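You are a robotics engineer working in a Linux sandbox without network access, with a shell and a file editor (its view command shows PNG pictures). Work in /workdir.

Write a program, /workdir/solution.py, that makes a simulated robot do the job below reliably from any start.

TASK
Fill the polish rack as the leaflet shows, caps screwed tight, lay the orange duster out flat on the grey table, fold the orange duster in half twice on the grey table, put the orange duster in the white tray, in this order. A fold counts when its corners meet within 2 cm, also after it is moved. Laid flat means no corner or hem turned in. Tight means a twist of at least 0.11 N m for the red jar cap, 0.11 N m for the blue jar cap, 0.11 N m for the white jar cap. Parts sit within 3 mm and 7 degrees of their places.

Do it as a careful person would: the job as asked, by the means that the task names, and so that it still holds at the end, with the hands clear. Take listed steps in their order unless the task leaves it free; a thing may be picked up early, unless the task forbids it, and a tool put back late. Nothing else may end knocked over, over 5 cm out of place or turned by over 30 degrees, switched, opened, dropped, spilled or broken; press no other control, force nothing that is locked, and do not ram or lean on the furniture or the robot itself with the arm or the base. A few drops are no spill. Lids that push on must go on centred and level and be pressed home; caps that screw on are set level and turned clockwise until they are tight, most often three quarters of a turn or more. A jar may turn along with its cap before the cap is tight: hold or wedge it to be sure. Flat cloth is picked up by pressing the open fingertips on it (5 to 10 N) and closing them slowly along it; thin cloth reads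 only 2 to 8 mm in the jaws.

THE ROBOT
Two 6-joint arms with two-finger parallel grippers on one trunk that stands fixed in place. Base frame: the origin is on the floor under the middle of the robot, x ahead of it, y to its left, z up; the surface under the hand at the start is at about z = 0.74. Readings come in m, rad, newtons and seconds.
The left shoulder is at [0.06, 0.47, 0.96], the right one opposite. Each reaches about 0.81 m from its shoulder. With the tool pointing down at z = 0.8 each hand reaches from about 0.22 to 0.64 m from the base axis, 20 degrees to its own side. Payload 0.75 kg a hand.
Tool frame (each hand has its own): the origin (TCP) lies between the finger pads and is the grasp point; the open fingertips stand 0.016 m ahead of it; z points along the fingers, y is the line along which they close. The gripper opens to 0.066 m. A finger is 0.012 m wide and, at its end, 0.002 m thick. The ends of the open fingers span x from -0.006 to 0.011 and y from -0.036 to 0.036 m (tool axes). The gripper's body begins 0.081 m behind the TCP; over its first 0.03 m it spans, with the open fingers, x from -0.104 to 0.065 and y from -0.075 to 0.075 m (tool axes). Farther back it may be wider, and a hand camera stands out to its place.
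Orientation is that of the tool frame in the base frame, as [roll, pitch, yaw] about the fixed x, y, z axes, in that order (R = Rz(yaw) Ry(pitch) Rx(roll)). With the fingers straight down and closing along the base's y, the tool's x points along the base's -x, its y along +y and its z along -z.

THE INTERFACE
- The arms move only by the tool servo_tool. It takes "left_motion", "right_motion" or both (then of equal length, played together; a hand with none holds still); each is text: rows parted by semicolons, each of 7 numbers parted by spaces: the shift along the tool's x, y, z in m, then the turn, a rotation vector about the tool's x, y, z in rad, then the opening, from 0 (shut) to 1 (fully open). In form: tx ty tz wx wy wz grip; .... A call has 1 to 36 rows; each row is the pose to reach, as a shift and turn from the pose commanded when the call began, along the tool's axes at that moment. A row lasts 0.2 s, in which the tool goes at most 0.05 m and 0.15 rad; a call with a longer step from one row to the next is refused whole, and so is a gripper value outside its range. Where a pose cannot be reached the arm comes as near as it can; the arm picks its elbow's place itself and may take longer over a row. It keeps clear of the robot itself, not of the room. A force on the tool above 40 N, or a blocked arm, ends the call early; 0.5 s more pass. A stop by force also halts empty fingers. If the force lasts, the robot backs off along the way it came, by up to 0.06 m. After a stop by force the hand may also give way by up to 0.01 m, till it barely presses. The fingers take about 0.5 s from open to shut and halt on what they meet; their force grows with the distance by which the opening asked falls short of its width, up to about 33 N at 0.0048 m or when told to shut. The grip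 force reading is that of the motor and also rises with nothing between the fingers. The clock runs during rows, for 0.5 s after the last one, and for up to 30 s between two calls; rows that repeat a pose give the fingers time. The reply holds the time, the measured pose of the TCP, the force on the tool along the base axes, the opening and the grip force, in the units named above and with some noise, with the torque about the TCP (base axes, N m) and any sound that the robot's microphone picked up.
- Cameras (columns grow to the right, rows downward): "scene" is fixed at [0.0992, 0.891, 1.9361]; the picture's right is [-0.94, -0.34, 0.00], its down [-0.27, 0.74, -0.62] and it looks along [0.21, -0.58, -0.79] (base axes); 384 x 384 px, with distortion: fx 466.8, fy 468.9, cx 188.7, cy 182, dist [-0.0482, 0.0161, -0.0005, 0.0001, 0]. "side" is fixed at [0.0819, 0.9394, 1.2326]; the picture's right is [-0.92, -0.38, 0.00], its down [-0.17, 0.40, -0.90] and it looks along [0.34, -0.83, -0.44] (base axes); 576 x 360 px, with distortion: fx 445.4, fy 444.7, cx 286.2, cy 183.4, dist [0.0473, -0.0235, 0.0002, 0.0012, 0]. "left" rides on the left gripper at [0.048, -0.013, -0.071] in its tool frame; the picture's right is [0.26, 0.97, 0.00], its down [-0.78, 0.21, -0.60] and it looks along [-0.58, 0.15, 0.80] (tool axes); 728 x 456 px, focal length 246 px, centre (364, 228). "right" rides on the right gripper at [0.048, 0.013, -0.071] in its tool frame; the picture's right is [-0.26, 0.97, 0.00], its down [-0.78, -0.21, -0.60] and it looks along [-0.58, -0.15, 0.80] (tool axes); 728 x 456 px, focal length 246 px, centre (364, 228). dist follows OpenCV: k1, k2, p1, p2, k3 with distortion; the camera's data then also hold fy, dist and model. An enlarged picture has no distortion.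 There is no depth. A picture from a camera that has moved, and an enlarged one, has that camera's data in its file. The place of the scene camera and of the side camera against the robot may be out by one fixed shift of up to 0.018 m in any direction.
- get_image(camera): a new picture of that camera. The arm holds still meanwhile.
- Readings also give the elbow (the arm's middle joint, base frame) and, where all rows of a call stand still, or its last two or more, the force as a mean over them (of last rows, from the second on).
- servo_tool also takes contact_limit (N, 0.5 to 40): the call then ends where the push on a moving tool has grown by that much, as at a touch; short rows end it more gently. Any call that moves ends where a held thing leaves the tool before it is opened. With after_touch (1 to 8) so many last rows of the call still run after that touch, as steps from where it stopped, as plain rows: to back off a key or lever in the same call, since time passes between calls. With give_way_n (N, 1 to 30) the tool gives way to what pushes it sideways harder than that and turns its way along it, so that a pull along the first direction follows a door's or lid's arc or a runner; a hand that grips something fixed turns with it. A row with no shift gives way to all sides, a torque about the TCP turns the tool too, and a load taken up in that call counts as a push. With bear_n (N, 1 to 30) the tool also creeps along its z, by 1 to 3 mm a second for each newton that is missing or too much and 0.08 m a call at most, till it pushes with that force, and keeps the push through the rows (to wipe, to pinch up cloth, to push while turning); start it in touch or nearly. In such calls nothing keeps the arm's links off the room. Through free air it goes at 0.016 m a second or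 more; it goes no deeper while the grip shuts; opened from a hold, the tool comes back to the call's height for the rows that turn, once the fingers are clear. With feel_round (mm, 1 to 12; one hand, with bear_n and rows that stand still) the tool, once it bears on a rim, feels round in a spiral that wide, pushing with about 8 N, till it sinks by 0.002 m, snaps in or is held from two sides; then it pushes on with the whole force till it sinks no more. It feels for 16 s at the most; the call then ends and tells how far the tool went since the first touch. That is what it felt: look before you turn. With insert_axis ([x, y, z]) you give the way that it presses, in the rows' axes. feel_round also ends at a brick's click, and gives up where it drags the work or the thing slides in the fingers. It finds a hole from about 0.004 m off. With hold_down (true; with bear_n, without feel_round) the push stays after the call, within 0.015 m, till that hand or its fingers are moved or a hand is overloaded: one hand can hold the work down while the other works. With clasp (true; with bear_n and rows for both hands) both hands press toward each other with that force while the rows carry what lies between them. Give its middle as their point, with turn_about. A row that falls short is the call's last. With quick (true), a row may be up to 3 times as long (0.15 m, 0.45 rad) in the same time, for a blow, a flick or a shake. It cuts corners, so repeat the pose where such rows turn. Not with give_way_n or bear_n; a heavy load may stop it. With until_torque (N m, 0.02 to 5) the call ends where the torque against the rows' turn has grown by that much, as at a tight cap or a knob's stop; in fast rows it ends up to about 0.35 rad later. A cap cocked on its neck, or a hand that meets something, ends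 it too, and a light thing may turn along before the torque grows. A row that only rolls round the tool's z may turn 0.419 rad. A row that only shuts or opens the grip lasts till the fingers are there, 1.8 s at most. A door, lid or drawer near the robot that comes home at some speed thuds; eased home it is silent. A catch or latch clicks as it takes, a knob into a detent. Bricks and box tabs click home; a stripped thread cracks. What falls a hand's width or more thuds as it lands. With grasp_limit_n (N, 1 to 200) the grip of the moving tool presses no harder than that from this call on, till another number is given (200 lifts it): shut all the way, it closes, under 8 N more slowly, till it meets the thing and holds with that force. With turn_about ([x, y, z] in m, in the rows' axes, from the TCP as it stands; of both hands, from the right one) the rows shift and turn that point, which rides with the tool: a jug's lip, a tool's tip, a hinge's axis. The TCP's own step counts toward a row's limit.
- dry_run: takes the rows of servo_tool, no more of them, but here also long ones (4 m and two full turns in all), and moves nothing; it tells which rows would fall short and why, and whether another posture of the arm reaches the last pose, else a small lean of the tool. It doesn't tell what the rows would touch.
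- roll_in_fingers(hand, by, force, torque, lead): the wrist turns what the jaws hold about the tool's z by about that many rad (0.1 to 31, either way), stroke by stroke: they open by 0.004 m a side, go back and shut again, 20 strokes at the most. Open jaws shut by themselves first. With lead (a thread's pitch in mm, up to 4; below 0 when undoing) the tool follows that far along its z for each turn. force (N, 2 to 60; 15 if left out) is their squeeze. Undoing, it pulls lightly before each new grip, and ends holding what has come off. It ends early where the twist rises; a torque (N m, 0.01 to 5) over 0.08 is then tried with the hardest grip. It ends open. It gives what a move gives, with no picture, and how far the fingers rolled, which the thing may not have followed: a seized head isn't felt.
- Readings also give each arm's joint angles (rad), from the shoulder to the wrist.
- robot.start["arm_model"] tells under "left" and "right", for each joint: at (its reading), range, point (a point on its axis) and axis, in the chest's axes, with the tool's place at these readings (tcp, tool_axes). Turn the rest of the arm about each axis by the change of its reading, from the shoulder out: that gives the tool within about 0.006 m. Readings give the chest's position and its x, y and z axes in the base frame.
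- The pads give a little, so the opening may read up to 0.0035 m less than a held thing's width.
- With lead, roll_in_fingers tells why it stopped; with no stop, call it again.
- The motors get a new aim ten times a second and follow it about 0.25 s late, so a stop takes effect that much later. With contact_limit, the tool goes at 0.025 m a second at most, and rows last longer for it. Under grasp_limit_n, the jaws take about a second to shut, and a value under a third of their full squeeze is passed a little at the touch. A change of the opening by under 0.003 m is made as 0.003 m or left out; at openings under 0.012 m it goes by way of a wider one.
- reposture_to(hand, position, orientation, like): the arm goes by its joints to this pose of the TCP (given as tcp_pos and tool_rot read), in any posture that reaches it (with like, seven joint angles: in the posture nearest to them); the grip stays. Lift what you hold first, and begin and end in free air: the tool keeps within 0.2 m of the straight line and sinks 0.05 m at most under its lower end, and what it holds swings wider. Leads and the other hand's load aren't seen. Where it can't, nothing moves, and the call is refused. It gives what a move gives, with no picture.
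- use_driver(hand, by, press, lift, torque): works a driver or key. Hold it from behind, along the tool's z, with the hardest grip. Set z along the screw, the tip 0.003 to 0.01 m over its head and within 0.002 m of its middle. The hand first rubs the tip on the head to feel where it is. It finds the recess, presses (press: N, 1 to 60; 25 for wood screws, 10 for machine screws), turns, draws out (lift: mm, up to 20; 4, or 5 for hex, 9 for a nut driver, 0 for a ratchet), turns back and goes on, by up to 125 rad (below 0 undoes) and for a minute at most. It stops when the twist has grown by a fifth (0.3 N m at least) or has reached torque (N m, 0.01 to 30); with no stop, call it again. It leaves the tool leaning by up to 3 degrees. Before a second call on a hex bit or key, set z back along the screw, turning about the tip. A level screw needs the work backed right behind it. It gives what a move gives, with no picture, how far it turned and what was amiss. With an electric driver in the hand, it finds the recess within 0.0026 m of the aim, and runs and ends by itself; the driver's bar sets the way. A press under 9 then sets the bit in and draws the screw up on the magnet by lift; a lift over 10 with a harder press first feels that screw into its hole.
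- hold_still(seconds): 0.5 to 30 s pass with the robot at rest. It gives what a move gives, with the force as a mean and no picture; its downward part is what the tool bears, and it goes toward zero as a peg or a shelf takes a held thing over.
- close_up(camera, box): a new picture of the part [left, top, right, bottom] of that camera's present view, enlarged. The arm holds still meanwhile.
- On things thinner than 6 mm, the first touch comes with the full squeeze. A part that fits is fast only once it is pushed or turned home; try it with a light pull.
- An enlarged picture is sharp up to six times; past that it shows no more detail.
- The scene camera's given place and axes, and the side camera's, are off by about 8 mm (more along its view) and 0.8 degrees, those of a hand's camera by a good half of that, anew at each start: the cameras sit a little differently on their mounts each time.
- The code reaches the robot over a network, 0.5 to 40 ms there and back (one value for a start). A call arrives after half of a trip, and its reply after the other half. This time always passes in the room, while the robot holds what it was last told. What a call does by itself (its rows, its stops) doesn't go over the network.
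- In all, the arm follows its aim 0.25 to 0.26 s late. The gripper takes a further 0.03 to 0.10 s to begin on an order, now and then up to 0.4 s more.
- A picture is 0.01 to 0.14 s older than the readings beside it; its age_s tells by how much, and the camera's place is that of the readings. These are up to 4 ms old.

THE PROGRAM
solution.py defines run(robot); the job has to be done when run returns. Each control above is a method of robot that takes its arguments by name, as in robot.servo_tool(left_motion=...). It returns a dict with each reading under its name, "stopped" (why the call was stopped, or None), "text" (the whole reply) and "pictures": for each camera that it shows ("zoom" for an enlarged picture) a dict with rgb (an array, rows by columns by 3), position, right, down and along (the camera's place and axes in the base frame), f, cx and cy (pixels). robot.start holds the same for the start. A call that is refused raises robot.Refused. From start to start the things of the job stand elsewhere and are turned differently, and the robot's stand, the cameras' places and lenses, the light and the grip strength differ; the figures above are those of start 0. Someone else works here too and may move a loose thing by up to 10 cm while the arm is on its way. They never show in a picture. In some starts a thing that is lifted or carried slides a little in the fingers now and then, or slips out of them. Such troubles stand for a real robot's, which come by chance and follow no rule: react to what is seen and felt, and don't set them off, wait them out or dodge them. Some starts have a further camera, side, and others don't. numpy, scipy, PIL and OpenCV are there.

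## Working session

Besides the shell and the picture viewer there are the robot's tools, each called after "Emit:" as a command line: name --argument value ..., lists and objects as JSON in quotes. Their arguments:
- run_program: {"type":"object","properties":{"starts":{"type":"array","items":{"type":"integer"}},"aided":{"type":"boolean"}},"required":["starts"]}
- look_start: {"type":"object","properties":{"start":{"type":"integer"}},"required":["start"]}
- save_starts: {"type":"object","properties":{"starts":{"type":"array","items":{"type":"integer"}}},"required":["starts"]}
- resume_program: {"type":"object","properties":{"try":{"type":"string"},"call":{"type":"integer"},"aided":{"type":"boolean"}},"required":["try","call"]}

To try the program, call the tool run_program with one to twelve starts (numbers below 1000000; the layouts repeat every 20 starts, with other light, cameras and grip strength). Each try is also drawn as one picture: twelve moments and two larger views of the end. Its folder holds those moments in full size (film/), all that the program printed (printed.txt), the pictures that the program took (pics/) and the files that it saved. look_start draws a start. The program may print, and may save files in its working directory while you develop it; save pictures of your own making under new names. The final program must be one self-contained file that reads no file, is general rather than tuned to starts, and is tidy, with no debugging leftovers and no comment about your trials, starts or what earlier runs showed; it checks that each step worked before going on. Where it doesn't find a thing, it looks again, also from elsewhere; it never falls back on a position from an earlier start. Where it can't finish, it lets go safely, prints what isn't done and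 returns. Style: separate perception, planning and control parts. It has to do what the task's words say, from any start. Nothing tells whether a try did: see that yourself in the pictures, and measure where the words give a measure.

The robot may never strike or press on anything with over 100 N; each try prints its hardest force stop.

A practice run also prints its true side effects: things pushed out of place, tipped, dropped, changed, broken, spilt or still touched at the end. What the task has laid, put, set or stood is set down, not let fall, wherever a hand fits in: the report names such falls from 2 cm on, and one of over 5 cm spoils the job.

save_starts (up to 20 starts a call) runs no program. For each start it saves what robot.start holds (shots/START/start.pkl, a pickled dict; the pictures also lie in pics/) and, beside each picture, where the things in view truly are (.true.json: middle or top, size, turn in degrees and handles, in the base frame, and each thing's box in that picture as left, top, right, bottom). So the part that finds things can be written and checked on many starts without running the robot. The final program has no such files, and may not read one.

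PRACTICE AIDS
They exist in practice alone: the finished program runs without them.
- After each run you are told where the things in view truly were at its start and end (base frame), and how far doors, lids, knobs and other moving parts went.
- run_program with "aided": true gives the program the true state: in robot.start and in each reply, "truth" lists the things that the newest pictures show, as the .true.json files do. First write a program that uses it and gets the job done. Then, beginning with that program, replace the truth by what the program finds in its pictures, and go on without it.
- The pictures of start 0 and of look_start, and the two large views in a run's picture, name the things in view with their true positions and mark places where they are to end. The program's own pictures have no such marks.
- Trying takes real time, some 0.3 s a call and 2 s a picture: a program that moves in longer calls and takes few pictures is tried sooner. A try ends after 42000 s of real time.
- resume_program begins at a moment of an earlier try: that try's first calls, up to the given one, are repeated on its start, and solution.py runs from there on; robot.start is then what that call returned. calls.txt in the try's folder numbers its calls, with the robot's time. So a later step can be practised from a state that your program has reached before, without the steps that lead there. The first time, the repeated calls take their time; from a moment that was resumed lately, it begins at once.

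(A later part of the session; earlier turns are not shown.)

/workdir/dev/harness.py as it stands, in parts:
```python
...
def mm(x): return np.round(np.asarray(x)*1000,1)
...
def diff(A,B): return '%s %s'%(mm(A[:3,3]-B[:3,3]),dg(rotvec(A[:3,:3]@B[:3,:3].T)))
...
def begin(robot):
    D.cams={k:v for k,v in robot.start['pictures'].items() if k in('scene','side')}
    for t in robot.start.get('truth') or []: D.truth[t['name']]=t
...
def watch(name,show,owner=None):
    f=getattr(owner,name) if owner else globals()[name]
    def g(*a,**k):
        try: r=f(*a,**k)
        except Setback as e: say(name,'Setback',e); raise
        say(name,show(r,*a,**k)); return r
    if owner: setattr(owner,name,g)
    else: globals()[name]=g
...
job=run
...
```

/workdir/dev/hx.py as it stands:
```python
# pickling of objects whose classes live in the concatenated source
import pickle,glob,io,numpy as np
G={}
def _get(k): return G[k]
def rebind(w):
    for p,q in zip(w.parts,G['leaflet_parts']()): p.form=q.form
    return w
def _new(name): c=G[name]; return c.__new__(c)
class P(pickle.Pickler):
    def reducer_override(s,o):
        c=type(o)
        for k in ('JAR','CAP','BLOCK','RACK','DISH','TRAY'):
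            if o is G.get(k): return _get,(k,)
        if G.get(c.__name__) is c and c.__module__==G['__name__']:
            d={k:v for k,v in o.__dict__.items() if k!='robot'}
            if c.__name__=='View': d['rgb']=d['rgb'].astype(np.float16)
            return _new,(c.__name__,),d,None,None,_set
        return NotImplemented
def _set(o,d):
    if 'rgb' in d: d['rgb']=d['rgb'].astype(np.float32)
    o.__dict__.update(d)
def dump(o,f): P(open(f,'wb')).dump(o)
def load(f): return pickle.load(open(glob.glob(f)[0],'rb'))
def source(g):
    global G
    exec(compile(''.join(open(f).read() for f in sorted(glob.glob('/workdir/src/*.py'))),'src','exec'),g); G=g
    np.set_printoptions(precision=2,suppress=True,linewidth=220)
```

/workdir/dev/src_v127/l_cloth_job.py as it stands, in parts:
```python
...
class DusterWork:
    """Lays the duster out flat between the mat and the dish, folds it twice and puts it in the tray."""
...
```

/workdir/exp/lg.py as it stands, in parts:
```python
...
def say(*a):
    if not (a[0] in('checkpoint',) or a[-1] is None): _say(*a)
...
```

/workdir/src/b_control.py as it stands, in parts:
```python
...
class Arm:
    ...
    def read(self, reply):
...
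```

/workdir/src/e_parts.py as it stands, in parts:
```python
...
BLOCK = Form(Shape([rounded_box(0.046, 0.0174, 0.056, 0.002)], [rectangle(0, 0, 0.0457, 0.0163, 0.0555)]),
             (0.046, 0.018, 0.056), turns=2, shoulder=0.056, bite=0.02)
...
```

```bash
cd /workdir && sed -n 60,290p src/b_control.py
```

```text
    def true_tool(self, joints, errors):
        """The errors are six joint offsets, a shift of the whole arm and a twist of the camera's mount."""
        return shifted(self.forward(joints + errors[:6]), errors[6:9])

    def true_mount(self, errors):
        return nudge(errors[9:]) @ self.mount

    @property
    def tool(self):
        return self.true_tool(self.joints, self.errors)

    def solve(self, frame):
        """The joint readings at which the tool truly has this pose."""
        return self.inverse(shifted(frame, -self.errors[6:9])) - self.errors[:6]

    def reaches(self, frame, margin=0.05, swing=1.7):
        """Whether the joints stay this far within their limits, and the forearm rolls by less than `swing`."""
        joints = self.solve(frame)
        return np.all((joints > self.low + margin) & (joints < self.high - margin), axis=-1) & (np.abs(joints[..., 3]) < swing)

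    def bearing_to(self, point):
        return bearing(np.asarray(point)[:2] - self.shoulder[:2])

    def route(self, frames, count):
        """Joint readings for `count` even steps through the frames, along straight lines where the wrist allows it."""
        frames, ends, route = [self.tool, *frames], [self.joints, *map(self.solve, frames)], []
        for progress in np.linspace(0, len(frames) - 1, count + 1)[1:]:
            k = min(int(progress), len(frames) - 2)
            a, b, share = frames[k], frames[k + 1], progress - k
            joints = ends[k] + share * (ends[k + 1] - ends[k])
            if min(ends[k][4], ends[k + 1][4]) > 0.45 and abs(ends[k + 1][3] - ends[k][3]) < 1.0:
                turn = rot(rotvec(turning(a[:3, 2], b[:3, 2])) * share) @ a[:3, :3]
                joints[:5] = self.solve(pose(turn, a[:3, 3] + share * (b[:3, 3] - a[:3, 3])))[:5]
            route.append(np.clip(joints, np.minimum(self.low, self.joints), self.high))
        return np.array(route)

    def durations(self, route, speed, turn_rate):
        """The seconds that each step of a route takes."""
        joints = np.vstack([self.joints, route])
        tools = np.array([self.forward(row) for row in joints])
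        shifts, turns = np.diff(tools[:, :3, 3], axis=0), rotvec(tools[:-1, :3, :3].swapaxes(1, 2) @ tools[1:, :3, :3])
        return np.max([norm(shifts) / speed, norm(turns) / turn_rate, np.abs(np.diff(joints, axis=0)).max(axis=1) / JOINT_RATE], axis=0)

    def rows_for_one_call(self, route):
        """How much of a route fits in one call, whose rows must neither turn too far nor need too much halving."""
        turns = [self.forward(joints)[:3, :3] for joints in [self.joints, *route[:MOST_ROWS]]]
        whole, steps = (norm([rotvec(a.T @ b) for a, b in pairs]) for pairs in (itertools.product(turns[:1], turns[1:]), zip(turns, turns[1:])))
        rows = np.cumsum(2 ** np.ceil(np.log2(np.maximum(steps / 0.135, 1))))
        return max(1, int(np.sum((np.maximum.accumulate(whole) < 2.0) & (rows <= MOST_ROWS))))

    def lead(self, route):
        """How far each command has to run ahead of the route to overcome the joints' friction."""
        resting = np.abs(route - self.joints).max(axis=0) < 0.0003
        lag, leads = np.where(resting, np.clip(self.lag, -self.friction / 2, self.friction / 2), self.lag), []
        for step in np.diff(np.vstack([self.joints, route]), axis=0):
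            lag = np.clip(lag + step * self.friction / 0.0008, -self.friction, self.friction)
            leads.append(lag)
        return np.array(leads)

    def note_arrival(self, start, former_lag, goal, lead):
        """Corrects the lag after a free move, and learns the friction from short moves in which a joint turned back."""
        short = np.abs(goal - start).max() < 0.12
        if short:
            turned_back = former_lag * lead < -0.3 * self.friction ** 2
            self.reversals = self.reversals + turned_back
            gain = turned_back * np.maximum(0.15, 1 / (1.5 + self.reversals))
            overshoot = (self.joints - goal) * np.sign(lead)
            self.friction = np.clip(self.friction - gain * overshoot, 0.001, 2 * FRICTION + 0.003)
        expected = np.clip(np.where(np.abs(self.joints - start) > 0.003, np.sign(lead), self.lag), -self.friction, self.friction)
        self.lag = expected + 0.25 * short * (self.lag - expected)

    def aimed(self, point, target, way):
        """The pose that has a point of the tool at the target, after a shift along the way and a swing across it.

        The swing is left to the wrist, which has less friction than the shoulder and the elbow.
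        """
        joints = self.solve(shifted(self.tool, (target - apply(self.tool, point)) @ way * way))
        bend = joints[2] - self.joints[2]
        if abs(bend) < 0.014:
            joints += bend * np.array([0, 0.5, -1, 0, 0.5, 0])
        return self.swung(self.true_tool(joints, self.errors), point, target)

    def swung(self, frame, point, target):
        """A pose turned about the wrist so that a point of the tool lies in line with the target."""
        here, wrist = apply(frame, [point, -self.hand * Z])
        swing = turning(here - wrist, target - wrist)
        return pose(swing, wrist - swing @ wrist) @ frame


class Body:
    """Both arms: turns poses into the robot's calls and keeps the readings up to date."""

    def __init__(self, robot):
        self.robot = robot
        self.left, self.right = self.arms = [Arm(side, robot.start) for side in ("left", "right")]

    def call(self, control, **arguments):
        try:
            reply = getattr(self.robot, control)(**arguments)
        except self.robot.Refused as refusal:
            raise Setback(f"{control} was refused: {refusal}") from refusal
        if "left_tcp_pos" in reply:
            for arm in self.arms:
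                arm.read(reply)
        return reply

    def servo(self, rows, **options):
        """Plays rows of seven numbers, given for each arm; steps that are too long are halved."""
        tables = np.array([[[0, 0, 0, 0, 0, 0, arm.grip], *table] for arm, table in rows.items()])
        while True:
            steps = np.diff(tables, axis=1)
            long = np.flatnonzero(np.any((norm(steps[..., :3]) > 0.049) | (norm(steps[..., 3:6]) > 0.147), axis=0))
            if not len(long):
                break
            tables = np.insert(tables, long + 1, tables[:, long] + steps[:, long] / 2, axis=1)
        motions = {arm.side + "_motion": "; ".join(" ".join(f"{value:.5f}" for value in row) for row in table[1:])
                   for arm, table in zip(rows, tables)}
        aims = [arm.inverse(arm.forward(arm.joints + arm.lag) @ nudge(table[-1])) for arm, table in zip(rows, tables)]
        reply = self.call("servo_tool", **motions, **options)
        for arm, table, aim in zip(rows, tables, aims):
            arm.grip = table[-1, 6]
            arm.lag = np.zeros(6) if reply["stopped"] or arm.joints[4] < 0.1 else wrap(aim - arm.joints)
        return reply

    def play(self, routes, grip=None, rest=0, pressing=False, **options):
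        """Follows joint routes; returns why the robot stopped early, if it did."""
        while len(next(iter(routes.values()))):
            count = min(arm.rows_for_one_call(route) for arm, route in routes.items())
            rows, moves = {}, {}
            for arm, route in routes.items():
                leads = arm.lead(route[:count])
                origin = inv(arm.forward(arm.joints + arm.lag))
                steps = [origin @ arm.forward(joints) for joints in route[:count] + leads]
                steps += steps[-1:] * (rest if count == len(route) else 0)
                rows[arm] = [[*step[:3, 3], *rotvec(step[:3, :3]), arm.grip if grip is None else grip] for step in steps]
                moves[arm] = arm.joints, arm.lag, route[count - 1], leads[-1]
            stopped = self.servo(rows, **options)["stopped"]
            if stopped:
                return stopped
            for arm in [] if pressing else routes:
                arm.note_arrival(*moves[arm])
            routes = {arm: route[count:] for arm, route in routes.items()}
        return None

    def trace(self, routes, speed=0.19, turn_rate=0.6, **options):
        """Follows joint routes of uneven steps at an even pace, all arms in step."""
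        times = np.r_[0, np.cumsum(np.max([arm.durations(route, speed, turn_rate) for arm, route in routes.items()], axis=0) + 0.01)]
        moments = np.linspace(0, times[-1], int(times[-1] / ROW_SECONDS) + 2)[1:]
        return self.play({arm: interp1d(times, [arm.joints, *route], axis=0)(moments) for arm, route in routes.items()}, **options)

    def follow(self, paths, speed=0.19, turn_rate=0.6, **options):
        """Takes each arm through its list of poses, all arms in step."""
        count = 1
        for arm, frames in paths.items():
            if not all(arm.reaches(frame, -0.02, np.pi) for frame in frames):
                raise Setback(f"the {arm.side} hand cannot reach {np.round(frames[-1][:3, 3], 3)}")
            seconds = 6 * arm.durations(arm.route(frames, 6 * len(frames)), speed, turn_rate).max()
            count = max(count, int(np.ceil(seconds / ROW_SECONDS)))
        return self.play({arm: arm.route(frames, count * len(frames)) for arm, frames in paths.items()}, **options)

    def move(self, goals, **options):
        return self.follow({arm: [frame] for arm, frame in goals.items()}, **options)

    def lift_to(self, arm, frame, **options):
        """Moves up to a pose, and on again where the arm stays under it, as it does after pressing on something."""
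        for _ in range(4):
            stopped = self.move({arm: frame}, **options)
            if stopped or arm.tool[2, 3] > frame[2, 3] - 0.005:
                return stopped
        return "the arm does not rise"

    def line_up(self, arm, point, target, way, within=0.0008):
        """Brings a point of the tool onto the line that runs along the way through the target."""
        for _ in range(4):
            miss = target - apply(arm.tool, point)
            across = miss - miss @ way * way
            if norm(across) < within:
                return
            self.move({arm: arm.aimed(point, target - miss + across, way)}, rest=1)

    def creep(self, arm, point, target, way, gaps):
        """Takes a point of the tool along the way to a target, pausing at the gaps; returns how far it fell short."""
        for gap in gaps:
            if (target - apply(arm.tool, point)) @ way > gap + 0.001:
                self.move({arm: arm.aimed(point, target - gap * way, way)}, speed=0.03, rest=1)
            if (target - apply(arm.tool, point)) @ way > gap + 0.007:
                break
        return (target - apply(arm.tool, point)) @ way

    def stir_down(self, arm, point, target):
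        """Lowers a point of the tool to a target in small circles, so that it does not stick on a chamfer."""
        start, goal = arm.joints, arm.solve(arm.aimed(point, target, -Z))
        route = []
        for k, share in enumerate(np.linspace(0, 1, MOST_ROWS - 1)[1:]):
            frame = arm.true_tool(start + share * (goal - start), arm.errors)
            offset = 0.0018 * heading(0.4 * np.pi * k) * (share < 1)
            route.append(arm.solve(arm.swung(frame, point, apply(frame, point) + offset)))
        self.play({arm: np.array(route)}, rest=1, pressing=True)
        return (apply(arm.tool, point) - target)[2]

    def warm_up(self, arm):
        """Moves to and fro a little, from which the arm learns its joints' friction."""
        for shift in [[0.006, 0.008, 0.012], [-0.006, -0.008, -0.012]] * 3:
            self.move({arm: shifted(arm.tool, shift)}, speed=0.03, rest=1)

    def feel_in(self, arm):
        """Presses straight down and feels round until the held thing sinks into the hole under it."""
        axis = [float(value) for value in -arm.reported[2, :3]]
        self.servo({arm: [[0, 0, 0, 0, 0, 0, arm.grip]] * 3}, bear_n=6, feel_round=3, insert_axis=axis)
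        arm.lag = np.zeros(6)

    def roll(self, arm, angle, lead=0.0, pace=0.14, **options):
        """Rolls the tool clockwise, advancing by `lead` for each radian; returns whether the robot stopped it."""
        angles = np.linspace(0, angle, int(abs(angle) / pace) + 2)[1:]
        return bool(self.servo({arm: [[0, 0, lead * turn, 0, 0, turn, arm.grip] for turn in angles]}, **options)["stopped"])

    def set_grip(self, arms, opening, rows=2, **options):
        """Moves only the fingers, to an opening in metres."""
        grip = float(np.clip(opening / FULL_OPENING, 0, 1))
        return self.servo({arm: [[0, 0, 0, 0, 0, 0, grip]] * rows for arm in arms}, **options)

    def look(self, arm, points=None, margin=0.02):
        """A picture from the hand's camera, enlarged round the points if any are given."""
        if points is None:
            picture = self.call("get_image", camera=arm.side)["pictures"][arm.side]
        else:
            box = zoom_box(arm.tool @ arm.true_mount(arm.errors), points, margin)
            picture = self.call("close_up", camera=arm.side, box=box)["pictures"]["zoom"]
        return View(picture, arm)
```

```bash
cd /workdir && cat dev/harness.py | head -90; sed -n 60,120p exp/lg.py; cat build.py
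```

```text
import sys,time,os; sys.path.insert(0,'/workdir/dev')
import hx; hx.G=globals()
np.set_printoptions(precision=1,suppress=True,linewidth=220)
class D: n=0; clock=0; truth={}; t0=time.time(); f=open('out.txt','w'); reply=None; verbose=False; nv=0
def say(*a): print('[%d %.0fs/%.0f]'%(D.n,D.clock,time.time()-D.t0),*a,file=D.f,flush=True)
def mm(x): return np.round(np.asarray(x)*1000,1)
def dg(x): return np.round(np.degrees(x),1)
def diff(A,B): return '%s %s'%(mm(A[:3,3]-B[:3,3]),dg(rotvec(A[:3,:3]@B[:3,:3].T)))
_call=Body.call
def call(s,control,**kw):
    D.n+=1; r=_call(s,control,**kw); D.clock=r.get('clock',D.clock)
    if 'left_tcp_pos' in r: D.reply=r
    for t in r.get('truth') or []: D.truth[t['name']]=t
    short=[k for k in r if 'short' in k]
    if r.get('stopped') or short or D.verbose: say('  call',control,{k:v for k,v in kw.items() if 'motion' not in k},r.get('stopped'),[(k,r[k]) for k in short])
    return r
Body.call=call
_play=Body.play
def play(s,routes,*a,**k):
    before={arm:(arm.joints.copy(),arm.lag.copy(),D.n) for arm in routes}; r=_play(s,routes,*a,**k)
    with open('moves.txt','a') as f:
        for arm,route in routes.items():
            if not r and not k.get('pressing') and D.n==before[arm][2]+1: print(int(arm.sense),*np.round(np.r_[before[arm][0],before[arm][1],route[-1],arm.joints,arm.lag,k.get('rest',0),len(route)],5),file=f)
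    return r
Body.play=play
_look=Body.look
os.makedirs('v',exist_ok=True)
def look(s,*a,**k):
    v=_look(s,*a,**k); v.n=D.n; hx.dump(v,'v/%04d.pkl'%D.n); return v
Body.look=look
def snap(body,cam='scene',at=None,rad=.25):
    """dev picture from a fixed camera"""
    p=D.cams.get(cam) or D.cams['scene']; cam=cam if cam in D.cams else 'scene'
    if at is None: r=body.call('get_image',camera=cam); im=r['pictures'][cam]['rgb']
    else:
        d=np.array(at)-p['position']; z=d@p['along']; c=np.array([p['f']*(d@p['right'])/z+p['cx'],p['f']*(d@p['down'])/z+p['cy']]); q=p['f']*rad/z; H,W=p['rgb'].shape[:2]
        try: r=body.call('close_up',camera=cam,box=[int(x) for x in (max(0,c[0]-q),max(0,c[1]-q*H/W),min(W,c[0]+q),min(H,c[1]+q*H/W))]); im=r['pictures']['zoom']['rgb']
        except Setback: return
    cv2.imwrite('v/%04d.png'%D.n,im[...,::-1])
def checkpoint(name,obj):
    hx.dump((obj,D.n,D.truth,D.cams),'ck_%s.pkl'%name); say('checkpoint',name,'at call',D.n)
def begin(robot):
    D.cams={k:v for k,v in robot.start['pictures'].items() if k in('scene','side')}
    for t in robot.start.get('truth') or []: D.truth[t['name']]=t
def restore(robot,run,name):
    obj,D.n,D.truth,D.cams=hx.load('/workdir/runs/%s*/ck_%s.pkl'%(run,name)); obj.body.robot=robot
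    for a in obj.body.arms: a.friction=getattr(a,'friction',FRICTION); a.reversals=getattr(a,'reversals',np.zeros(6))
    return obj
def watch(name,show,owner=None):
    f=getattr(owner,name) if owner else globals()[name]
    def g(*a,**k):
        try: r=f(*a,**k)
        except Setback as e: say(name,'Setback',e); raise
        say(name,show(r,*a,**k)); return r
    if owner: setattr(owner,name,g)
    else: globals()[name]=g
def cloth_truth():
    d=D.truth.get('orange duster',{}); return (mm(d.get('own_corners',0)).astype(int).tolist(),'top',d.get('top_z'),'open',d.get('lies_open'))
def chart_png(views,sp=None,lo=(.22,-.3),hi=(.75,.35),z=TABLE+.004,marks=()):
    ch=Chart(lo,hi,z,.001); im=np.zeros(ch.points.shape,np.float32)
    for v in views[::-1]: s=v.sees(ch.points); im[s]=(v.colours(ch.points)/v.white()*170)[s]
    im=np.clip(im,0,255).astype(np.uint8)
    if sp is not None: cv2.polylines(im,[ch.cells(sp.outline).astype(np.int32)],True,(0,255,0))
    for c in D.truth.get('orange duster',{}).get('own_corners',[]): cv2.circle(im,tuple(int(x) for x in ch.cells(c)),3,(0,0,255),-1)
    for c in marks: cv2.circle(im,tuple(int(x) for x in ch.cells(c)),4,(255,0,255),-1)
    cv2.imwrite('v/%04dc.png'%D.n,im.transpose(1,0,2)[::-1,::-1,::-1])
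job=run
def run(robot):
    import traceback
    try: main(robot)
    except BaseException as e: say('EXC',repr(e)[:300],[(f.name,f.lineno) for f in traceback.extract_tb(e.__traceback__) if f.name not in('g','run','call','play')][-5:])
def part_truth(name):
    return [t for k,t in D.truth.items() if k.split()[0]==name.split()[0] and ('jar' in k or 'block' in k)][0]
def seat_error(p):
    t=part_truth(p.name); r=D.truth['beech polish rack']; c=apply(inv(rack_pose(*r['centre'][:2],np.radians(r['yaw']+90))),t['centre'])
    return mm(c-[POCKET_X,POCKETS[p.pocket],RACK_FLOOR+p.form.size[2]/2]),t['yaw']-r['yaw'],t['tilt'],{k:v for k,v in t.items() if k not in('name','box','centre','size','yaw','tilt','foot_top_z')},r['centre'][:2],r['yaw']
    if D.stage!='spread': note('end_'+D.stage,[(describe(x.tool),I(tip_of(x.tool)-TABLE*Z),float(mm(x.opening))) for x in aw])
    _oot(w,aw,*a)
DusterWork.open_on_table=_o
def seat_line(w,p):
    if not D.truth: return None
    if p.form is not CAP: e=seat_error(p); return p.name[:6],e[0],round(wrap(e[1],90)),e[2]
    t=D.truth[p.name.replace('cap','jar cap')]; j=D.truth[p.pocket+' compound jar']; return p.name[:5],mm(np.subtract(t['centre'],j['centre'])),t['tilt']
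_put=RackWork.put_in
def _pi(w,p):
    checkpoint('part%d'%D.n,w); _put(w,p); D.seats=getattr(D,'seats',[])+[seat_line(w,p)]
    if p is w.parts[-1]: say('SEATS',D.seats)
RackWork.put_in=_pi
class Cap(BaseException): pass
_cl=Body.call
def _capped(s,control,**kw):
    if time.time()-D.t0>60*globals().get('MINUTES',100) and D.stage=='spread' or time.time()-D.t0>60*globals().get('MINUTES',100)+600: raise Cap()
    r=_cl(s,control,**kw)
    for a in s.arms:
        q=r.get(a.side+'_joint angles')
        if q is not None and (np.abs(np.array(q)[JOINTS]-a.joints).max()>.15 or q[5]<.1): say('JOINTS',a.side,q,a.joints)
    return r
Body.call=_capped
def flush(why=''):
    note('why',str(why)); open('rec.txt','a').write(json.dumps(D.rec,default=float)+'\n'); D.rec={}
_lg=layer_gap
def layer_gap(views,c,o):
    g=_lg(views,c,o); t=unit(rot(-np.pi/4*Z)@o); hx.dump((list(zip((20,110),views)),C4()[D.order] if has_truth() else None,c,t,D.stage),'v/%04di.ins'%D.n)
    say('GAP',D.stage,'%.1f'%(1000*g),'true %.1f'%true_max() if has_truth() else ''); note('gap_'+D.stage,min(99,1000*g)); return g
#!/usr/bin/env python
# usage: build.py [exp file] [NAME=value ...]   (no exp file: final build)
import sys,glob
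src=''.join(open(f).read() for f in sorted(glob.glob('/workdir/src/*.py'))).rstrip('\n')+'\n'
if len(sys.argv)>1:
    src+='\n'+open('/workdir/dev/harness.py').read()+'\n'+''.join('%s=%r\n'%tuple(a.split('=',1)) for a in sys.argv[2:])+open('/workdir/exp/%s.py'%sys.argv[1]).read()
open('/workdir/solution.py','w').write(src)
compile(src,'solution.py','exec')
```

```bash
cd /workdir && cat > exp/k2.py <<'E'
# rack only, with the in-hand fits checked against the truth
exec(open('/workdir/exp/lg.py').read())
MINUTES=42
DusterWork.finish=lambda w:None
_fih=fit_in_hand
def fit_in_hand(view,part,expected):
    f=_fih(view,part,expected)
    if part.form is BLOCK: say('inhand',part.name[:6],'m%.2f'%f.matched,diff(f.frame,expected))
    return f
watch('lower',lambda r,w,p,*a:(p.name[:9],r),RackWork)
watch('height_over_seat',lambda r,w,p:(p.name[:9],None if r is None else float(mm(r))),RackWork)
watch('put_down',lambda r,w,p:p.name,RackWork)
watch('lift_to',lambda r,*a,**k:r,Body)
def main(robot):
    begin(robot)
    try: job(robot)
    except Cap: say('cap')
E
./build.py k2; sync
```

```text
(no output)
```

Emit:
run_program --starts '[658,660,661,642,643,645,646,647,648,649,651,638]' --aided true

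```text
start 658: the program ran to its end; ended at 727 s after 492 calls; force stops 0; side effects: none; picture: runs/130_start658/film.png
truly, at the start (base frame, m): coarse compound jar middle [0.485, 0.348, 0.773], turned -90.0 degrees; fine compound jar middle [0.485, 0.286, 0.773], turned -90.0 degrees; finish compound jar middle [0.495, 0.43, 0.773], turned 155.0 degrees; rough sanding block middle [0.45, 0.193, 0.774], turned -90.0 degrees; smooth sanding block middle [0.45, 0.239, 0.774], turned -90.0 degrees; red jar cap middle [0.415, 0.286, 0.753], turned 90.0 degrees; blue jar cap middle [0.361, 0.345, 0.751], turned -148.0 degrees; white jar cap middle [0.415, 0.348, 0.753], turned 90.0 degrees; orange duster middle [0.432, -0.251, 0.764], its own corners [[0.448, -0.234, 0.747], [0.498, -0.319, 0.75], [0.486, -0.222, 0.789], [0.353, -0.131, 0.782]], 31% lying open; grey table top [0.648, -0.005, 0.74], turned -90.0 degrees; linen tray top [0.71, -0.387, 0.744], turned -87.0 degrees; blue dish middle [0.459, -0.26, 0.755], turned -97.0 degrees; white tray middle [0.71, -0.387, 0.752], turned -87.0 degrees; hard rubber board middle [0.51, 0.305, 0.743], turned -90.0 degrees
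truly, at the end (base frame, m): coarse compound jar middle [0.588, 0.402, 0.783], turned -94.0 degrees; fine compound jar middle [0.587, 0.342, 0.783], turned -94.0 degrees; finish compound jar middle [0.585, 0.282, 0.783], turned 86.0 degrees; rough sanding block middle [0.584, 0.234, 0.784], turned -92.0 degrees; smooth sanding block middle [0.583, 0.194, 0.784], turned -91.0 degrees; red jar cap middle [0.588, 0.402, 0.806], turned -76.0 degrees; blue jar cap middle [0.587, 0.342, 0.806], turned 40.0 degrees; white jar cap middle [0.585, 0.282, 0.806], turned 163.0 degrees; orange duster middle [0.432, -0.251, 0.764], its own corners [[0.448, -0.234, 0.747], [0.498, -0.319, 0.75], [0.486, -0.222, 0.789], [0.353, -0.131, 0.782]], 31% lying open; grey table top [0.648, -0.005, 0.74], turned -90.0 degrees; linen tray top [0.71, -0.387, 0.744], turned -87.0 degrees; hard rubber board middle [0.511, 0.305, 0.743], turned -90.0 degrees

start 660: the program ran to its end; ended at 626 s after 432 calls; force stops 0; side effects: none; picture: runs/130_start660/film.png
truly, at the start (base frame, m): coarse compound jar middle [0.435, 0.398, 0.773], turned -90.0 degrees; fine compound jar middle [0.435, 0.336, 0.773], turned -90.0 degrees; finish compound jar middle [0.435, 0.46, 0.773], turned -90.0 degrees; rough sanding block middle [0.4, 0.243, 0.774], turned -90.0 degrees; smooth sanding block middle [0.4, 0.289, 0.774], turned -90.0 degrees; red jar cap middle [0.365, 0.336, 0.753], turned 90.0 degrees; blue jar cap middle [0.318, 0.485, 0.752], turned -142.0 degrees; white jar cap middle [0.365, 0.398, 0.753], turned 90.0 degrees; orange duster middle [0.37, -0.2, 0.764], its own corners [[0.382, -0.18, 0.747], [0.447, -0.255, 0.75], [0.416, -0.161, 0.789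], [0.269, -0.097, 0.782]], 31% lying open; grey table top [0.598, 0.045, 0.74], turned -90.0 degrees; linen tray top [0.657, -0.304, 0.744], turned -96.0 degrees; blue dish middle [0.398, -0.204, 0.755], turned -86.0 degrees; hard rubber board middle [0.46, 0.355, 0.743], turned -90.0 degrees; beech polish rack middle [0.53, 0.355, 0.759], turned -90.0 degrees; white tray middle [0.657, -0.304, 0.752], turned -96.0 degrees
truly, at the end (base frame, m): coarse compound jar middle [0.537, 0.451, 0.783], turned -93.0 degrees; fine compound jar middle [0.537, 0.391, 0.783], turned -92.0 degrees; finish compound jar middle [0.536, 0.331, 0.783], turned 177.0 degrees; rough sanding block middle [0.535, 0.283, 0.784], turned -91.0 degrees; smooth sanding block middle [0.536, 0.243, 0.784], turned -91.0 degrees; red jar cap middle [0.537, 0.451, 0.806], turned -78.0 degrees; blue jar cap middle [0.537, 0.391, 0.806], turned 42.0 degrees; white jar cap middle [0.536, 0.331, 0.806], turned -99.0 degrees; orange duster middle [0.37, -0.2, 0.764], its own corners [[0.382, -0.18, 0.747], [0.447, -0.255, 0.75], [0.416, -0.161, 0.789], [0.269, -0.097, 0.782]], 31% lying open; grey table top [0.598, 0.045, 0.74], turned -90.0 degrees; linen tray top [0.657, -0.304, 0.744], turned -96.0 degrees; hard rubber board middle [0.461, 0.355, 0.743], turned -90.0 degrees; beech polish rack middle [0.531, 0.355, 0.759], turned -90.0 degrees

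start 661: the program ran to its end; ended at 722 s after 500 calls; force stops 0; side effects: none; picture: runs/130_start661/film.png
truly, at the start (base frame, m): coarse compound jar middle [0.435, 0.398, 0.773], turned -90.0 degrees; fine compound jar middle [0.435, 0.336, 0.773], turned -90.0 degrees; finish compound jar middle [0.373, 0.519, 0.769], turned 89.0 degrees; rough sanding block middle [0.4, 0.243, 0.774], turned -90.0 degrees; smooth sanding block middle [0.4, 0.289, 0.774], turned -90.0 degrees; red jar cap middle [0.365, 0.336, 0.753], turned 90.0 degrees; blue jar cap middle [0.452, 0.461, 0.753], turned -164.0 degrees; white jar cap middle [0.365, 0.398, 0.753], turned 90.0 degrees; orange duster middle [0.371, -0.273, 0.764], its own corners [[0.386, -0.255, 0.747], [0.439, -0.339, 0.75], [0.423, -0.242, 0.789], [0.288, -0.155, 0.782]], 31% lying open; grey table top [0.598, 0.045, 0.74], turned -90.0 degrees; linen tray top [0.649, -0.305, 0.744], turned -82.0 degrees; blue dish middle [0.398, -0.281, 0.755], turned -95.0 degrees; hard rubber board middle [0.46, 0.355, 0.743], turned -90.0 degrees; beech polish rack middle [0.53, 0.355, 0.759], turned -90.0 degrees
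truly, at the end (base frame, m): coarse compound jar middle [0.535, 0.452, 0.783], turned -93.0 degrees; fine compound jar middle [0.534, 0.392, 0.783], turned -93.0 degrees; finish compound jar middle [0.532, 0.332, 0.783], turned -4.0 degrees; rough sanding block middle [0.531, 0.284, 0.784], turned -91.0 degrees; smooth sanding block middle [0.53, 0.244, 0.784], turned -91.0 degrees; red jar cap middle [0.535, 0.452, 0.806], turned -77.0 degrees; blue jar cap middle [0.534, 0.392, 0.806], turned 14.0 degrees; white jar cap middle [0.532, 0.332, 0.806], turned -92.0 degrees; orange duster middle [0.371, -0.273, 0.764], its own corners [[0.386, -0.255, 0.747], [0.439, -0.339, 0.75], [0.423, -0.242, 0.789], [0.288, -0.155, 0.782]], 31% lying open; grey table top [0.598, 0.045, 0.74], turned -90.0 degrees; linen tray top [0.649, -0.305, 0.744], turned -82.0 degrees; hard rubber board middle [0.46, 0.355, 0.743], turned -90.0 degrees; blue dish middle [0.398, -0.281, 0.755], turned -95.0 degrees; beech polish rack middle [0.528, 0.356, 0.759], turned -91.0 degrees

start 642: the program ran to its end; ended at 651 s after 460 calls; force stops 0; side effects: none; picture: runs/130_start642/film.png
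truly, at the start (base frame, m): coarse compound jar middle [0.485, 0.348, 0.773], turned -90.0 degrees; fine compound jar middle [0.485, 0.286, 0.773], turned -90.0 degrees; finish compound jar middle [0.445, 0.443, 0.773], turned -45.0 degrees; rough sanding block middle [0.45, 0.193, 0.774], turned -90.0 degrees; smooth sanding block middle [0.45, 0.239, 0.774], turned -90.0 degrees; red jar cap middle [0.415, 0.286, 0.753], turned 90.0 degrees; blue jar cap middle [0.362, 0.444, 0.751], turned -52.0 degrees; white jar cap middle [0.415, 0.348, 0.753], turned 90.0 degrees; orange duster middle [0.409, -0.369, 0.764], its own corners [[0.42, -0.349, 0.747], [0.489, -0.419, 0.75], [0.453, -0.327, 0.789], [0.303, -0.271, 0.782]], 31% lying open; grey table top [0.648, -0.005, 0.74], turned -90.0 degrees; linen tray top [0.695, -0.39, 0.744], turned -89.0 degrees; blue dish middle [0.437, -0.372, 0.755], turned -82.0 degrees
truly, at the end (base frame, m): coarse compound jar middle [0.587, 0.4, 0.783], turned -92.0 degrees; fine compound jar middle [0.587, 0.341, 0.783], turned -90.0 degrees; finish compound jar middle [0.587, 0.28, 0.783], turned -92.0 degrees; rough sanding block middle [0.586, 0.233, 0.784], turned -90.0 degrees; smooth sanding block middle [0.586, 0.192, 0.784], turned -90.0 degrees; red jar cap middle [0.587, 0.4, 0.806], turned -77.0 degrees; blue jar cap middle [0.587, 0.341, 0.806], turned 131.0 degrees; white jar cap middle [0.587, 0.28, 0.806], turned -92.0 degrees; orange duster middle [0.409, -0.369, 0.764], its own corners [[0.42, -0.349, 0.747], [0.489, -0.419, 0.75], [0.453, -0.327, 0.789], [0.303, -0.271, 0.782]], 31% lying open; grey table top [0.648, -0.005, 0.74], turned -90.0 degrees; linen tray top [0.695, -0.39, 0.744], turned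 -89.0 degrees; blue dish middle [0.437, -0.372, 0.755], turned -82.0 degrees

start 643: the program ran to its end; ended at 663 s after 441 calls; force stops 0; side effects: none; picture: runs/130_start643/film.png
truly, at the start (base frame, m): coarse compound jar middle [0.485, 0.348, 0.773], turned -90.0 degrees; fine compound jar middle [0.485, 0.286, 0.773], turned -90.0 degrees; finish compound jar middle [0.487, 0.426, 0.773], turned 33.0 degrees; rough sanding block middle [0.45, 0.193, 0.774], turned -90.0 degrees; smooth sanding block middle [0.45, 0.239, 0.774], turned -90.0 degrees; red jar cap middle [0.415, 0.286, 0.753], turned 90.0 degrees; blue jar cap middle [0.396, 0.398, 0.753], turned -22.0 degrees; white jar cap middle [0.415, 0.348, 0.753], turned 90.0 degrees; orange duster middle [0.421, -0.36, 0.764], its own corners [[0.435, -0.342, 0.747], [0.493, -0.422, 0.75], [0.471, -0.326, 0.789], [0.331, -0.248, 0.782]], 32% lying open; grey table top [0.648, -0.005, 0.74], turned -90.0 degrees; linen tray top [0.684, -0.386, 0.744], turned -90.0 degrees; blue dish middle [0.448, -0.367, 0.755], turned -91.0 degrees; hard rubber board middle [0.51, 0.305, 0.743], turned -90.0 degrees; beech polish rack middle [0.58, 0.305, 0.759], turned -90.0 degrees
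truly, at the end (base frame, m): coarse compound jar middle [0.586, 0.401, 0.783], turned -93.0 degrees; fine compound jar middle [0.586, 0.341, 0.783], turned -92.0 degrees; finish compound jar middle [0.585, 0.281, 0.783], turned -3.0 degrees; rough sanding block middle [0.586, 0.233, 0.784], turned -90.0 degrees; smooth sanding block middle [0.586, 0.192, 0.784], turned -90.0 degrees; red jar cap middle [0.586, 0.401, 0.806], turned -63.0 degrees; blue jar cap middle [0.586, 0.341, 0.806], turned -169.0 degrees; white jar cap middle [0.585, 0.281, 0.806], turned -103.0 degrees; orange duster middle [0.421, -0.36, 0.764], its own corners [[0.435, -0.342, 0.747], [0.493, -0.422, 0.75], [0.471, -0.326, 0.789], [0.331, -0.248, 0.782]], 32% lying open; grey table top [0.648, -0.005, 0.74], turned -90.0 degrees; linen tray top [0.684, -0.386, 0.744], turned -90.0 degrees; blue dish middle [0.448, -0.367, 0.755], turned -91.0 degrees

start 645: the program ran to its end; ended at 592 s after 413 calls; force stops 0; side effects: none; picture: runs/130_start645/film.png
truly, at the start (base frame, m): coarse compound jar middle [0.438, 0.432, 0.773], turned 67.0 degrees; fine compound jar middle [0.435, 0.336, 0.773], turned -90.0 degrees; finish compound jar middle [0.441, 0.516, 0.77], turned -77.0 degrees; rough sanding block middle [0.4, 0.243, 0.774], turned -90.0 degrees; smooth sanding block middle [0.4, 0.289, 0.774], turned -90.0 degrees; red jar cap middle [0.365, 0.336, 0.753], turned 90.0 degrees; blue jar cap middle [0.338, 0.488, 0.753], turned 113.0 degrees; white jar cap middle [0.365, 0.398, 0.753], turned 90.0 degrees; orange duster middle [0.355, -0.295, 0.764], its own corners [[0.369, -0.277, 0.747], [0.425, -0.359, 0.75], [0.406, -0.262, 0.789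], [0.268, -0.18, 0.782]], 32% lying open; grey table top [0.598, 0.045, 0.74], turned -90.0 degrees; linen tray top [0.649, -0.316, 0.744], turned -75.0 degrees; hard rubber board middle [0.46, 0.355, 0.743], turned -90.0 degrees; beech polish rack middle [0.53, 0.355, 0.759], turned -90.0 degrees; blue dish middle [0.382, -0.302, 0.755], turned -93.0 degrees
truly, at the end (base frame, m): coarse compound jar middle [0.537, 0.451, 0.783], turned -3.0 degrees; fine compound jar middle [0.537, 0.391, 0.783], turned -93.0 degrees; finish compound jar middle [0.537, 0.331, 0.783], turned 177.0 degrees; rough sanding block middle [0.537, 0.283, 0.784], turned -90.0 degrees; smooth sanding block middle [0.536, 0.243, 0.784], turned -91.0 degrees; red jar cap middle [0.537, 0.451, 0.806], turned -76.0 degrees; blue jar cap middle [0.537, 0.391, 0.806], turned -84.0 degrees; white jar cap middle [0.537, 0.331, 0.806], turned -93.0 degrees; orange duster middle [0.355, -0.295, 0.764], its own corners [[0.369, -0.277, 0.747], [0.425, -0.359, 0.75], [0.406, -0.262, 0.789], [0.268, -0.18, 0.782]], 32% lying open; grey table top [0.598, 0.045, 0.74], turned -90.0 degrees; linen tray top [0.649, -0.316, 0.744], turned -75.0 degrees; blue dish middle [0.382, -0.302, 0.755], turned -93.0 degrees; hard rubber board middle [0.46, 0.355, 0.743], turned -90.0 degrees; beech polish rack middle [0.532, 0.355, 0.759], turned -90.0 degrees

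start 646: the program ran to its end; ended at 624 s after 424 calls; force stops 0; side effects: none; picture: runs/130_start646/film.png
truly, at the start (base frame, m): coarse compound jar middle [0.472, 0.376, 0.773], turned 147.0 degrees; fine compound jar middle [0.485, 0.286, 0.773], turned -90.0 degrees; finish compound jar middle [0.472, 0.439, 0.773], turned 147.0 degrees; rough sanding block middle [0.45, 0.193, 0.774], turned -90.0 degrees; smooth sanding block middle [0.45, 0.239, 0.774], turned -90.0 degrees; red jar cap middle [0.415, 0.286, 0.753], turned 90.0 degrees; blue jar cap middle [0.367, 0.413, 0.752], turned 105.0 degrees; white jar cap middle [0.415, 0.348, 0.753], turned 90.0 degrees; orange duster middle [0.406, -0.215, 0.764], its own corners [[0.421, -0.197, 0.747], [0.477, -0.278, 0.75], [0.457, -0.182, 0.789], [0.319, -0.1, 0.782]], 32% lying open; grey table top [0.648, -0.005, 0.74], turned -90.0 degrees; linen tray top [0.699, -0.365, 0.744], turned -104.0 degrees; blue dish middle [0.434, -0.222, 0.755], turned -92.0 degrees; hard rubber board middle [0.51, 0.305, 0.743], turned -90.0 degrees; beech polish rack middle [0.58, 0.305, 0.759], turned -90.0 degrees
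truly, at the end (base frame, m): coarse compound jar middle [0.586, 0.401, 0.783], turned 177.0 degrees; fine compound jar middle [0.586, 0.341, 0.783], turned -93.0 degrees; finish compound jar middle [0.585, 0.281, 0.783], turned 87.0 degrees; rough sanding block middle [0.585, 0.233, 0.784], turned -90.0 degrees; smooth sanding block middle [0.585, 0.193, 0.784], turned -91.0 degrees; red jar cap middle [0.586, 0.401, 0.806], turned -76.0 degrees; blue jar cap middle [0.586, 0.341, 0.806], turned -152.0 degrees; white jar cap middle [0.585, 0.281, 0.806], turned -92.0 degrees; orange duster middle [0.406, -0.215, 0.764], its own corners [[0.421, -0.197, 0.747], [0.477, -0.278, 0.75], [0.457, -0.182, 0.789], [0.319, -0.1, 0.782]], 32% lying open; grey table top [0.648, -0.005, 0.74], turned -90.0 degrees; linen tray top [0.699, -0.365, 0.744], turned -104.0 degrees

start 647: the program ran to its end; ended at 602 s after 421 calls; force stops 0; side effects: none; picture: runs/130_start647/film.png
truly, at the start (base frame, m): coarse compound jar middle [0.485, 0.348, 0.773], turned -90.0 degrees; fine compound jar middle [0.485, 0.286, 0.773], turned -90.0 degrees; finish compound jar middle [0.492, 0.459, 0.771], turned 99.0 degrees; rough sanding block middle [0.45, 0.193, 0.774], turned -90.0 degrees; smooth sanding block middle [0.45, 0.239, 0.774], turned -90.0 degrees; red jar cap middle [0.415, 0.286, 0.753], turned 90.0 degrees; blue jar cap middle [0.406, 0.444, 0.753], turned -120.0 degrees; white jar cap middle [0.43, 0.389, 0.753], turned -86.0 degrees; orange duster middle [0.408, -0.352, 0.764], its own corners [[0.422, -0.334, 0.747], [0.479, -0.415, 0.75], [0.459, -0.319, 0.789], [0.319, -0.239, 0.782]], 32% lying open; grey table top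 [0.648, -0.005, 0.74], turned -90.0 degrees; linen tray top [0.708, -0.382, 0.744], turned -71.0 degrees; hard rubber board middle [0.51, 0.305, 0.743], turned -90.0 degrees; beech polish rack middle [0.58, 0.305, 0.759], turned -90.0 degrees; blue dish middle [0.435, -0.36, 0.755], turned -92.0 degrees
truly, at the end (base frame, m): coarse compound jar middle [0.588, 0.401, 0.783], turned -92.0 degrees; fine compound jar middle [0.587, 0.341, 0.783], turned -93.0 degrees; finish compound jar middle [0.586, 0.281, 0.783], turned -2.0 degrees; rough sanding block middle [0.587, 0.233, 0.784], turned -91.0 degrees; smooth sanding block middle [0.586, 0.193, 0.784], turned -91.0 degrees; red jar cap middle [0.588, 0.401, 0.806], turned -77.0 degrees; blue jar cap middle [0.587, 0.341, 0.806], turned 57.0 degrees; white jar cap middle [0.586, 0.281, 0.806], turned 93.0 degrees; orange duster middle [0.408, -0.352, 0.764], its own corners [[0.422, -0.334, 0.747], [0.479, -0.415, 0.75], [0.459, -0.319, 0.789], [0.319, -0.239, 0.782]], 32% lying open; grey table top [0.648, -0.005, 0.74], turned -90.0 degrees; linen tray top [0.708, -0.382, 0.744], turned -71.0 degrees; blue dish middle [0.435, -0.36, 0.755], turned -92.0 degrees

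start 648: the program ran to its end; ended at 726 s after 484 calls; force stops 0; side effects: none; picture: runs/130_start648/film.png
truly, at the start (base frame, m): coarse compound jar middle [0.435, 0.398, 0.773], turned -90.0 degrees; fine compound jar middle [0.435, 0.336, 0.773], turned -90.0 degrees; finish compound jar middle [0.447, 0.494, 0.773], turned -64.0 degrees; rough sanding block middle [0.4, 0.243, 0.774], turned -90.0 degrees; smooth sanding block middle [0.4, 0.289, 0.774], turned -90.0 degrees; red jar cap middle [0.365, 0.336, 0.753], turned 90.0 degrees; blue jar cap middle [0.319, 0.5, 0.751], turned 70.0 degrees; white jar cap middle [0.379, 0.425, 0.753], turned 113.0 degrees; orange duster middle [0.38, -0.173, 0.764], its own corners [[0.394, -0.155, 0.747], [0.452, -0.235, 0.75], [0.43, -0.139, 0.789], [0.29, -0.061, 0.782]], 32% lying open; grey table top [0.598, 0.045, 0.74], turned -90.0 degrees; linen tray top [0.65, -0.311, 0.744], turned -96.0 degrees; blue dish middle [0.408, -0.18, 0.755], turned -91.0 degrees; hard rubber board middle [0.46, 0.355, 0.743], turned -90.0 degrees; beech polish rack middle [0.53, 0.355, 0.759], turned -90.0 degrees
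truly, at the end (base frame, m): coarse compound jar middle [0.537, 0.451, 0.783], turned -93.0 degrees; fine compound jar middle [0.537, 0.391, 0.783], turned -93.0 degrees; finish compound jar middle [0.536, 0.33, 0.783], turned -91.0 degrees; rough sanding block middle [0.535, 0.283, 0.784], turned -91.0 degrees; smooth sanding block middle [0.536, 0.242, 0.784], turned -91.0 degrees; red jar cap middle [0.537, 0.451, 0.806], turned -77.0 degrees; blue jar cap middle [0.537, 0.391, 0.806], turned 112.0 degrees; white jar cap middle [0.536, 0.33, 0.806], turned -67.0 degrees; orange duster middle [0.38, -0.173, 0.764], its own corners [[0.394, -0.155, 0.747], [0.452, -0.235, 0.75], [0.43, -0.139, 0.789], [0.29, -0.061, 0.782]], 32% lying open; grey table top [0.598, 0.045, 0.74], turned -90.0 degrees; linen tray top [0.65, -0.311, 0.744], turned -96.0 degrees; hard rubber board middle [0.461, 0.355, 0.743], turned -90.0 degrees; beech polish rack middle [0.531, 0.355, 0.759], turned -91.0 degrees

start 649: the program ran to its end; ended at 618 s after 427 calls; force stops 0; side effects: none; picture: runs/130_start649/film.png
truly, at the start (base frame, m): coarse compound jar middle [0.485, 0.348, 0.773], turned -90.0 degrees; fine compound jar middle [0.485, 0.286, 0.773], turned -90.0 degrees; finish compound jar middle [0.485, 0.41, 0.773], turned -90.0 degrees; rough sanding block middle [0.45, 0.193, 0.774], turned -90.0 degrees; smooth sanding block middle [0.361, 0.422, 0.768], turned 2.0 degrees; red jar cap middle [0.415, 0.286, 0.753], turned 90.0 degrees; blue jar cap middle [0.424, 0.406, 0.753], turned -122.0 degrees; white jar cap middle [0.415, 0.348, 0.753], turned 90.0 degrees; orange duster middle [0.411, -0.347, 0.764], its own corners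 [[0.425, -0.328, 0.747], [0.483, -0.409, 0.75], [0.461, -0.313, 0.789], [0.321, -0.235, 0.782]], 32% lying open; grey table top [0.648, -0.005, 0.74], turned -90.0 degrees; linen tray top [0.708, -0.369, 0.744], turned -101.0 degrees; blue dish middle [0.439, -0.354, 0.755], turned -91.0 degrees
truly, at the end (base frame, m): coarse compound jar middle [0.585, 0.401, 0.783], turned -91.0 degrees; fine compound jar middle [0.585, 0.341, 0.783], turned -93.0 degrees; finish compound jar middle [0.585, 0.281, 0.783], turned 178.0 degrees; rough sanding block middle [0.585, 0.233, 0.784], turned -90.0 degrees; smooth sanding block middle [0.585, 0.193, 0.784], turned 91.0 degrees; red jar cap middle [0.585, 0.401, 0.806], turned -75.0 degrees; blue jar cap middle [0.585, 0.341, 0.806], turned 57.0 degrees; white jar cap middle [0.585, 0.281, 0.806], turned -91.0 degrees; orange duster middle [0.411, -0.347, 0.764], its own corners [[0.425, -0.328, 0.747], [0.483, -0.409, 0.75], [0.461, -0.313, 0.789], [0.321, -0.235, 0.782]], 32% lying open; grey table top [0.648, -0.005, 0.74], turned -90.0 degrees; linen tray top [0.708, -0.369, 0.744], turned -101.0 degrees; blue dish middle [0.439, -0.354, 0.755], turned -91.0 degrees

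start 651: the program ran to its end; ended at 611 s after 426 calls; force stops 0; side effects: none; picture: runs/130_start651/film.png
truly, at the start (base frame, m): coarse compound jar middle [0.485, 0.348, 0.773], turned -90.0 degrees; fine compound jar middle [0.485, 0.286, 0.773], turned -90.0 degrees; finish compound jar middle [0.356, 0.437, 0.77], turned 83.0 degrees; rough sanding block middle [0.45, 0.193, 0.774], turned -90.0 degrees; smooth sanding block middle [0.45, 0.239, 0.774], turned -90.0 degrees; red jar cap middle [0.415, 0.286, 0.753], turned 90.0 degrees; blue jar cap middle [0.415, 0.41, 0.753], turned 90.0 degrees; white jar cap middle [0.415, 0.348, 0.753], turned 90.0 degrees; orange duster middle [0.405, -0.29, 0.764], its own corners [[0.418, -0.272, 0.747], [0.478, -0.351, 0.75], [0.454, -0.255, 0.789], [0.313, -0.179, 0.782]], 32% lying open; grey table top [0.648, -0.005, 0.74], turned -90.0 degrees; linen tray top [0.695, -0.361, 0.744], turned -99.0 degrees; hard rubber board middle [0.51, 0.305, 0.743], turned -90.0 degrees; beech polish rack middle [0.58, 0.305, 0.759], turned -90.0 degrees; blue dish middle [0.432, -0.297, 0.755], turned -90.0 degrees
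truly, at the end (base frame, m): coarse compound jar middle [0.588, 0.401, 0.783], turned -94.0 degrees; fine compound jar middle [0.586, 0.341, 0.783], turned -94.0 degrees; finish compound jar middle [0.584, 0.281, 0.783], turned -4.0 degrees; rough sanding block middle [0.583, 0.232, 0.784], turned -92.0 degrees; smooth sanding block middle [0.581, 0.193, 0.784], turned -92.0 degrees; red jar cap middle [0.588, 0.401, 0.806], turned -78.0 degrees; blue jar cap middle [0.586, 0.341, 0.806], turned -96.0 degrees; white jar cap middle [0.584, 0.281, 0.806], turned -93.0 degrees; orange duster middle [0.405, -0.29, 0.764], its own corners [[0.418, -0.272, 0.747], [0.478, -0.351, 0.75], [0.454, -0.255, 0.789], [0.313, -0.179, 0.782]], 32% lying open; grey table top [0.648, -0.005, 0.74], turned -90.0 degrees; linen tray top [0.695, -0.361, 0.744], turned -99.0 degrees; blue dish middle [0.432, -0.297, 0.755], turned -90.0 degrees

start 638: the program ran to its end; ended at 728 s after 466 calls; force stops 0; side effects: none; picture: runs/130_start638/film.png
truly, at the start (base frame, m): coarse compound jar middle [0.485, 0.348, 0.773], turned -90.0 degrees; fine compound jar middle [0.485, 0.286, 0.773], turned -90.0 degrees; finish compound jar middle [0.495, 0.43, 0.773], turned 155.0 degrees; rough sanding block middle [0.45, 0.193, 0.774], turned -90.0 degrees; smooth sanding block middle [0.45, 0.239, 0.774], turned -90.0 degrees; red jar cap middle [0.415, 0.286, 0.753], turned 90.0 degrees; blue jar cap middle [0.361, 0.345, 0.751], turned -148.0 degrees; white jar cap middle [0.415, 0.348, 0.753], turned 90.0 degrees; orange duster middle [0.432, -0.251, 0.764], its own corners [[0.448, -0.234, 0.747], [0.498, -0.319, 0.75], [0.486, -0.222, 0.789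], [0.353, -0.131, 0.782]], 31% lying open; grey table top [0.648, -0.005, 0.74], turned -90.0 degrees; linen tray top [0.71, -0.387, 0.744], turned -87.0 degrees; hard rubber board middle [0.51, 0.305, 0.743], turned -90.0 degrees; beech polish rack middle [0.58, 0.305, 0.759], turned -90.0 degrees; blue dish middle [0.459, -0.26, 0.755], turned -97.0 degrees
truly, at the end (base frame, m): coarse compound jar middle [0.59, 0.401, 0.783], turned -93.0 degrees; fine compound jar middle [0.588, 0.341, 0.783], turned -93.0 degrees; finish compound jar middle [0.587, 0.281, 0.783], turned 86.0 degrees; rough sanding block middle [0.586, 0.233, 0.784], turned -92.0 degrees; smooth sanding block middle [0.586, 0.193, 0.784], turned -91.0 degrees; red jar cap middle [0.59, 0.401, 0.806], turned -72.0 degrees; blue jar cap middle [0.588, 0.341, 0.806], turned 32.0 degrees; white jar cap middle [0.587, 0.281, 0.806], turned -104.0 degrees; orange duster middle [0.432, -0.251, 0.764], its own corners [[0.448, -0.234, 0.747], [0.498, -0.319, 0.75], [0.486, -0.222, 0.789], [0.353, -0.131, 0.782]], 31% lying open; grey table top [0.648, -0.005, 0.74], turned -90.0 degrees; linen tray top [0.71, -0.387, 0.744], turned -87.0 degrees; hard rubber board middle [0.511, 0.305, 0.743], turned -90.0 degrees
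```

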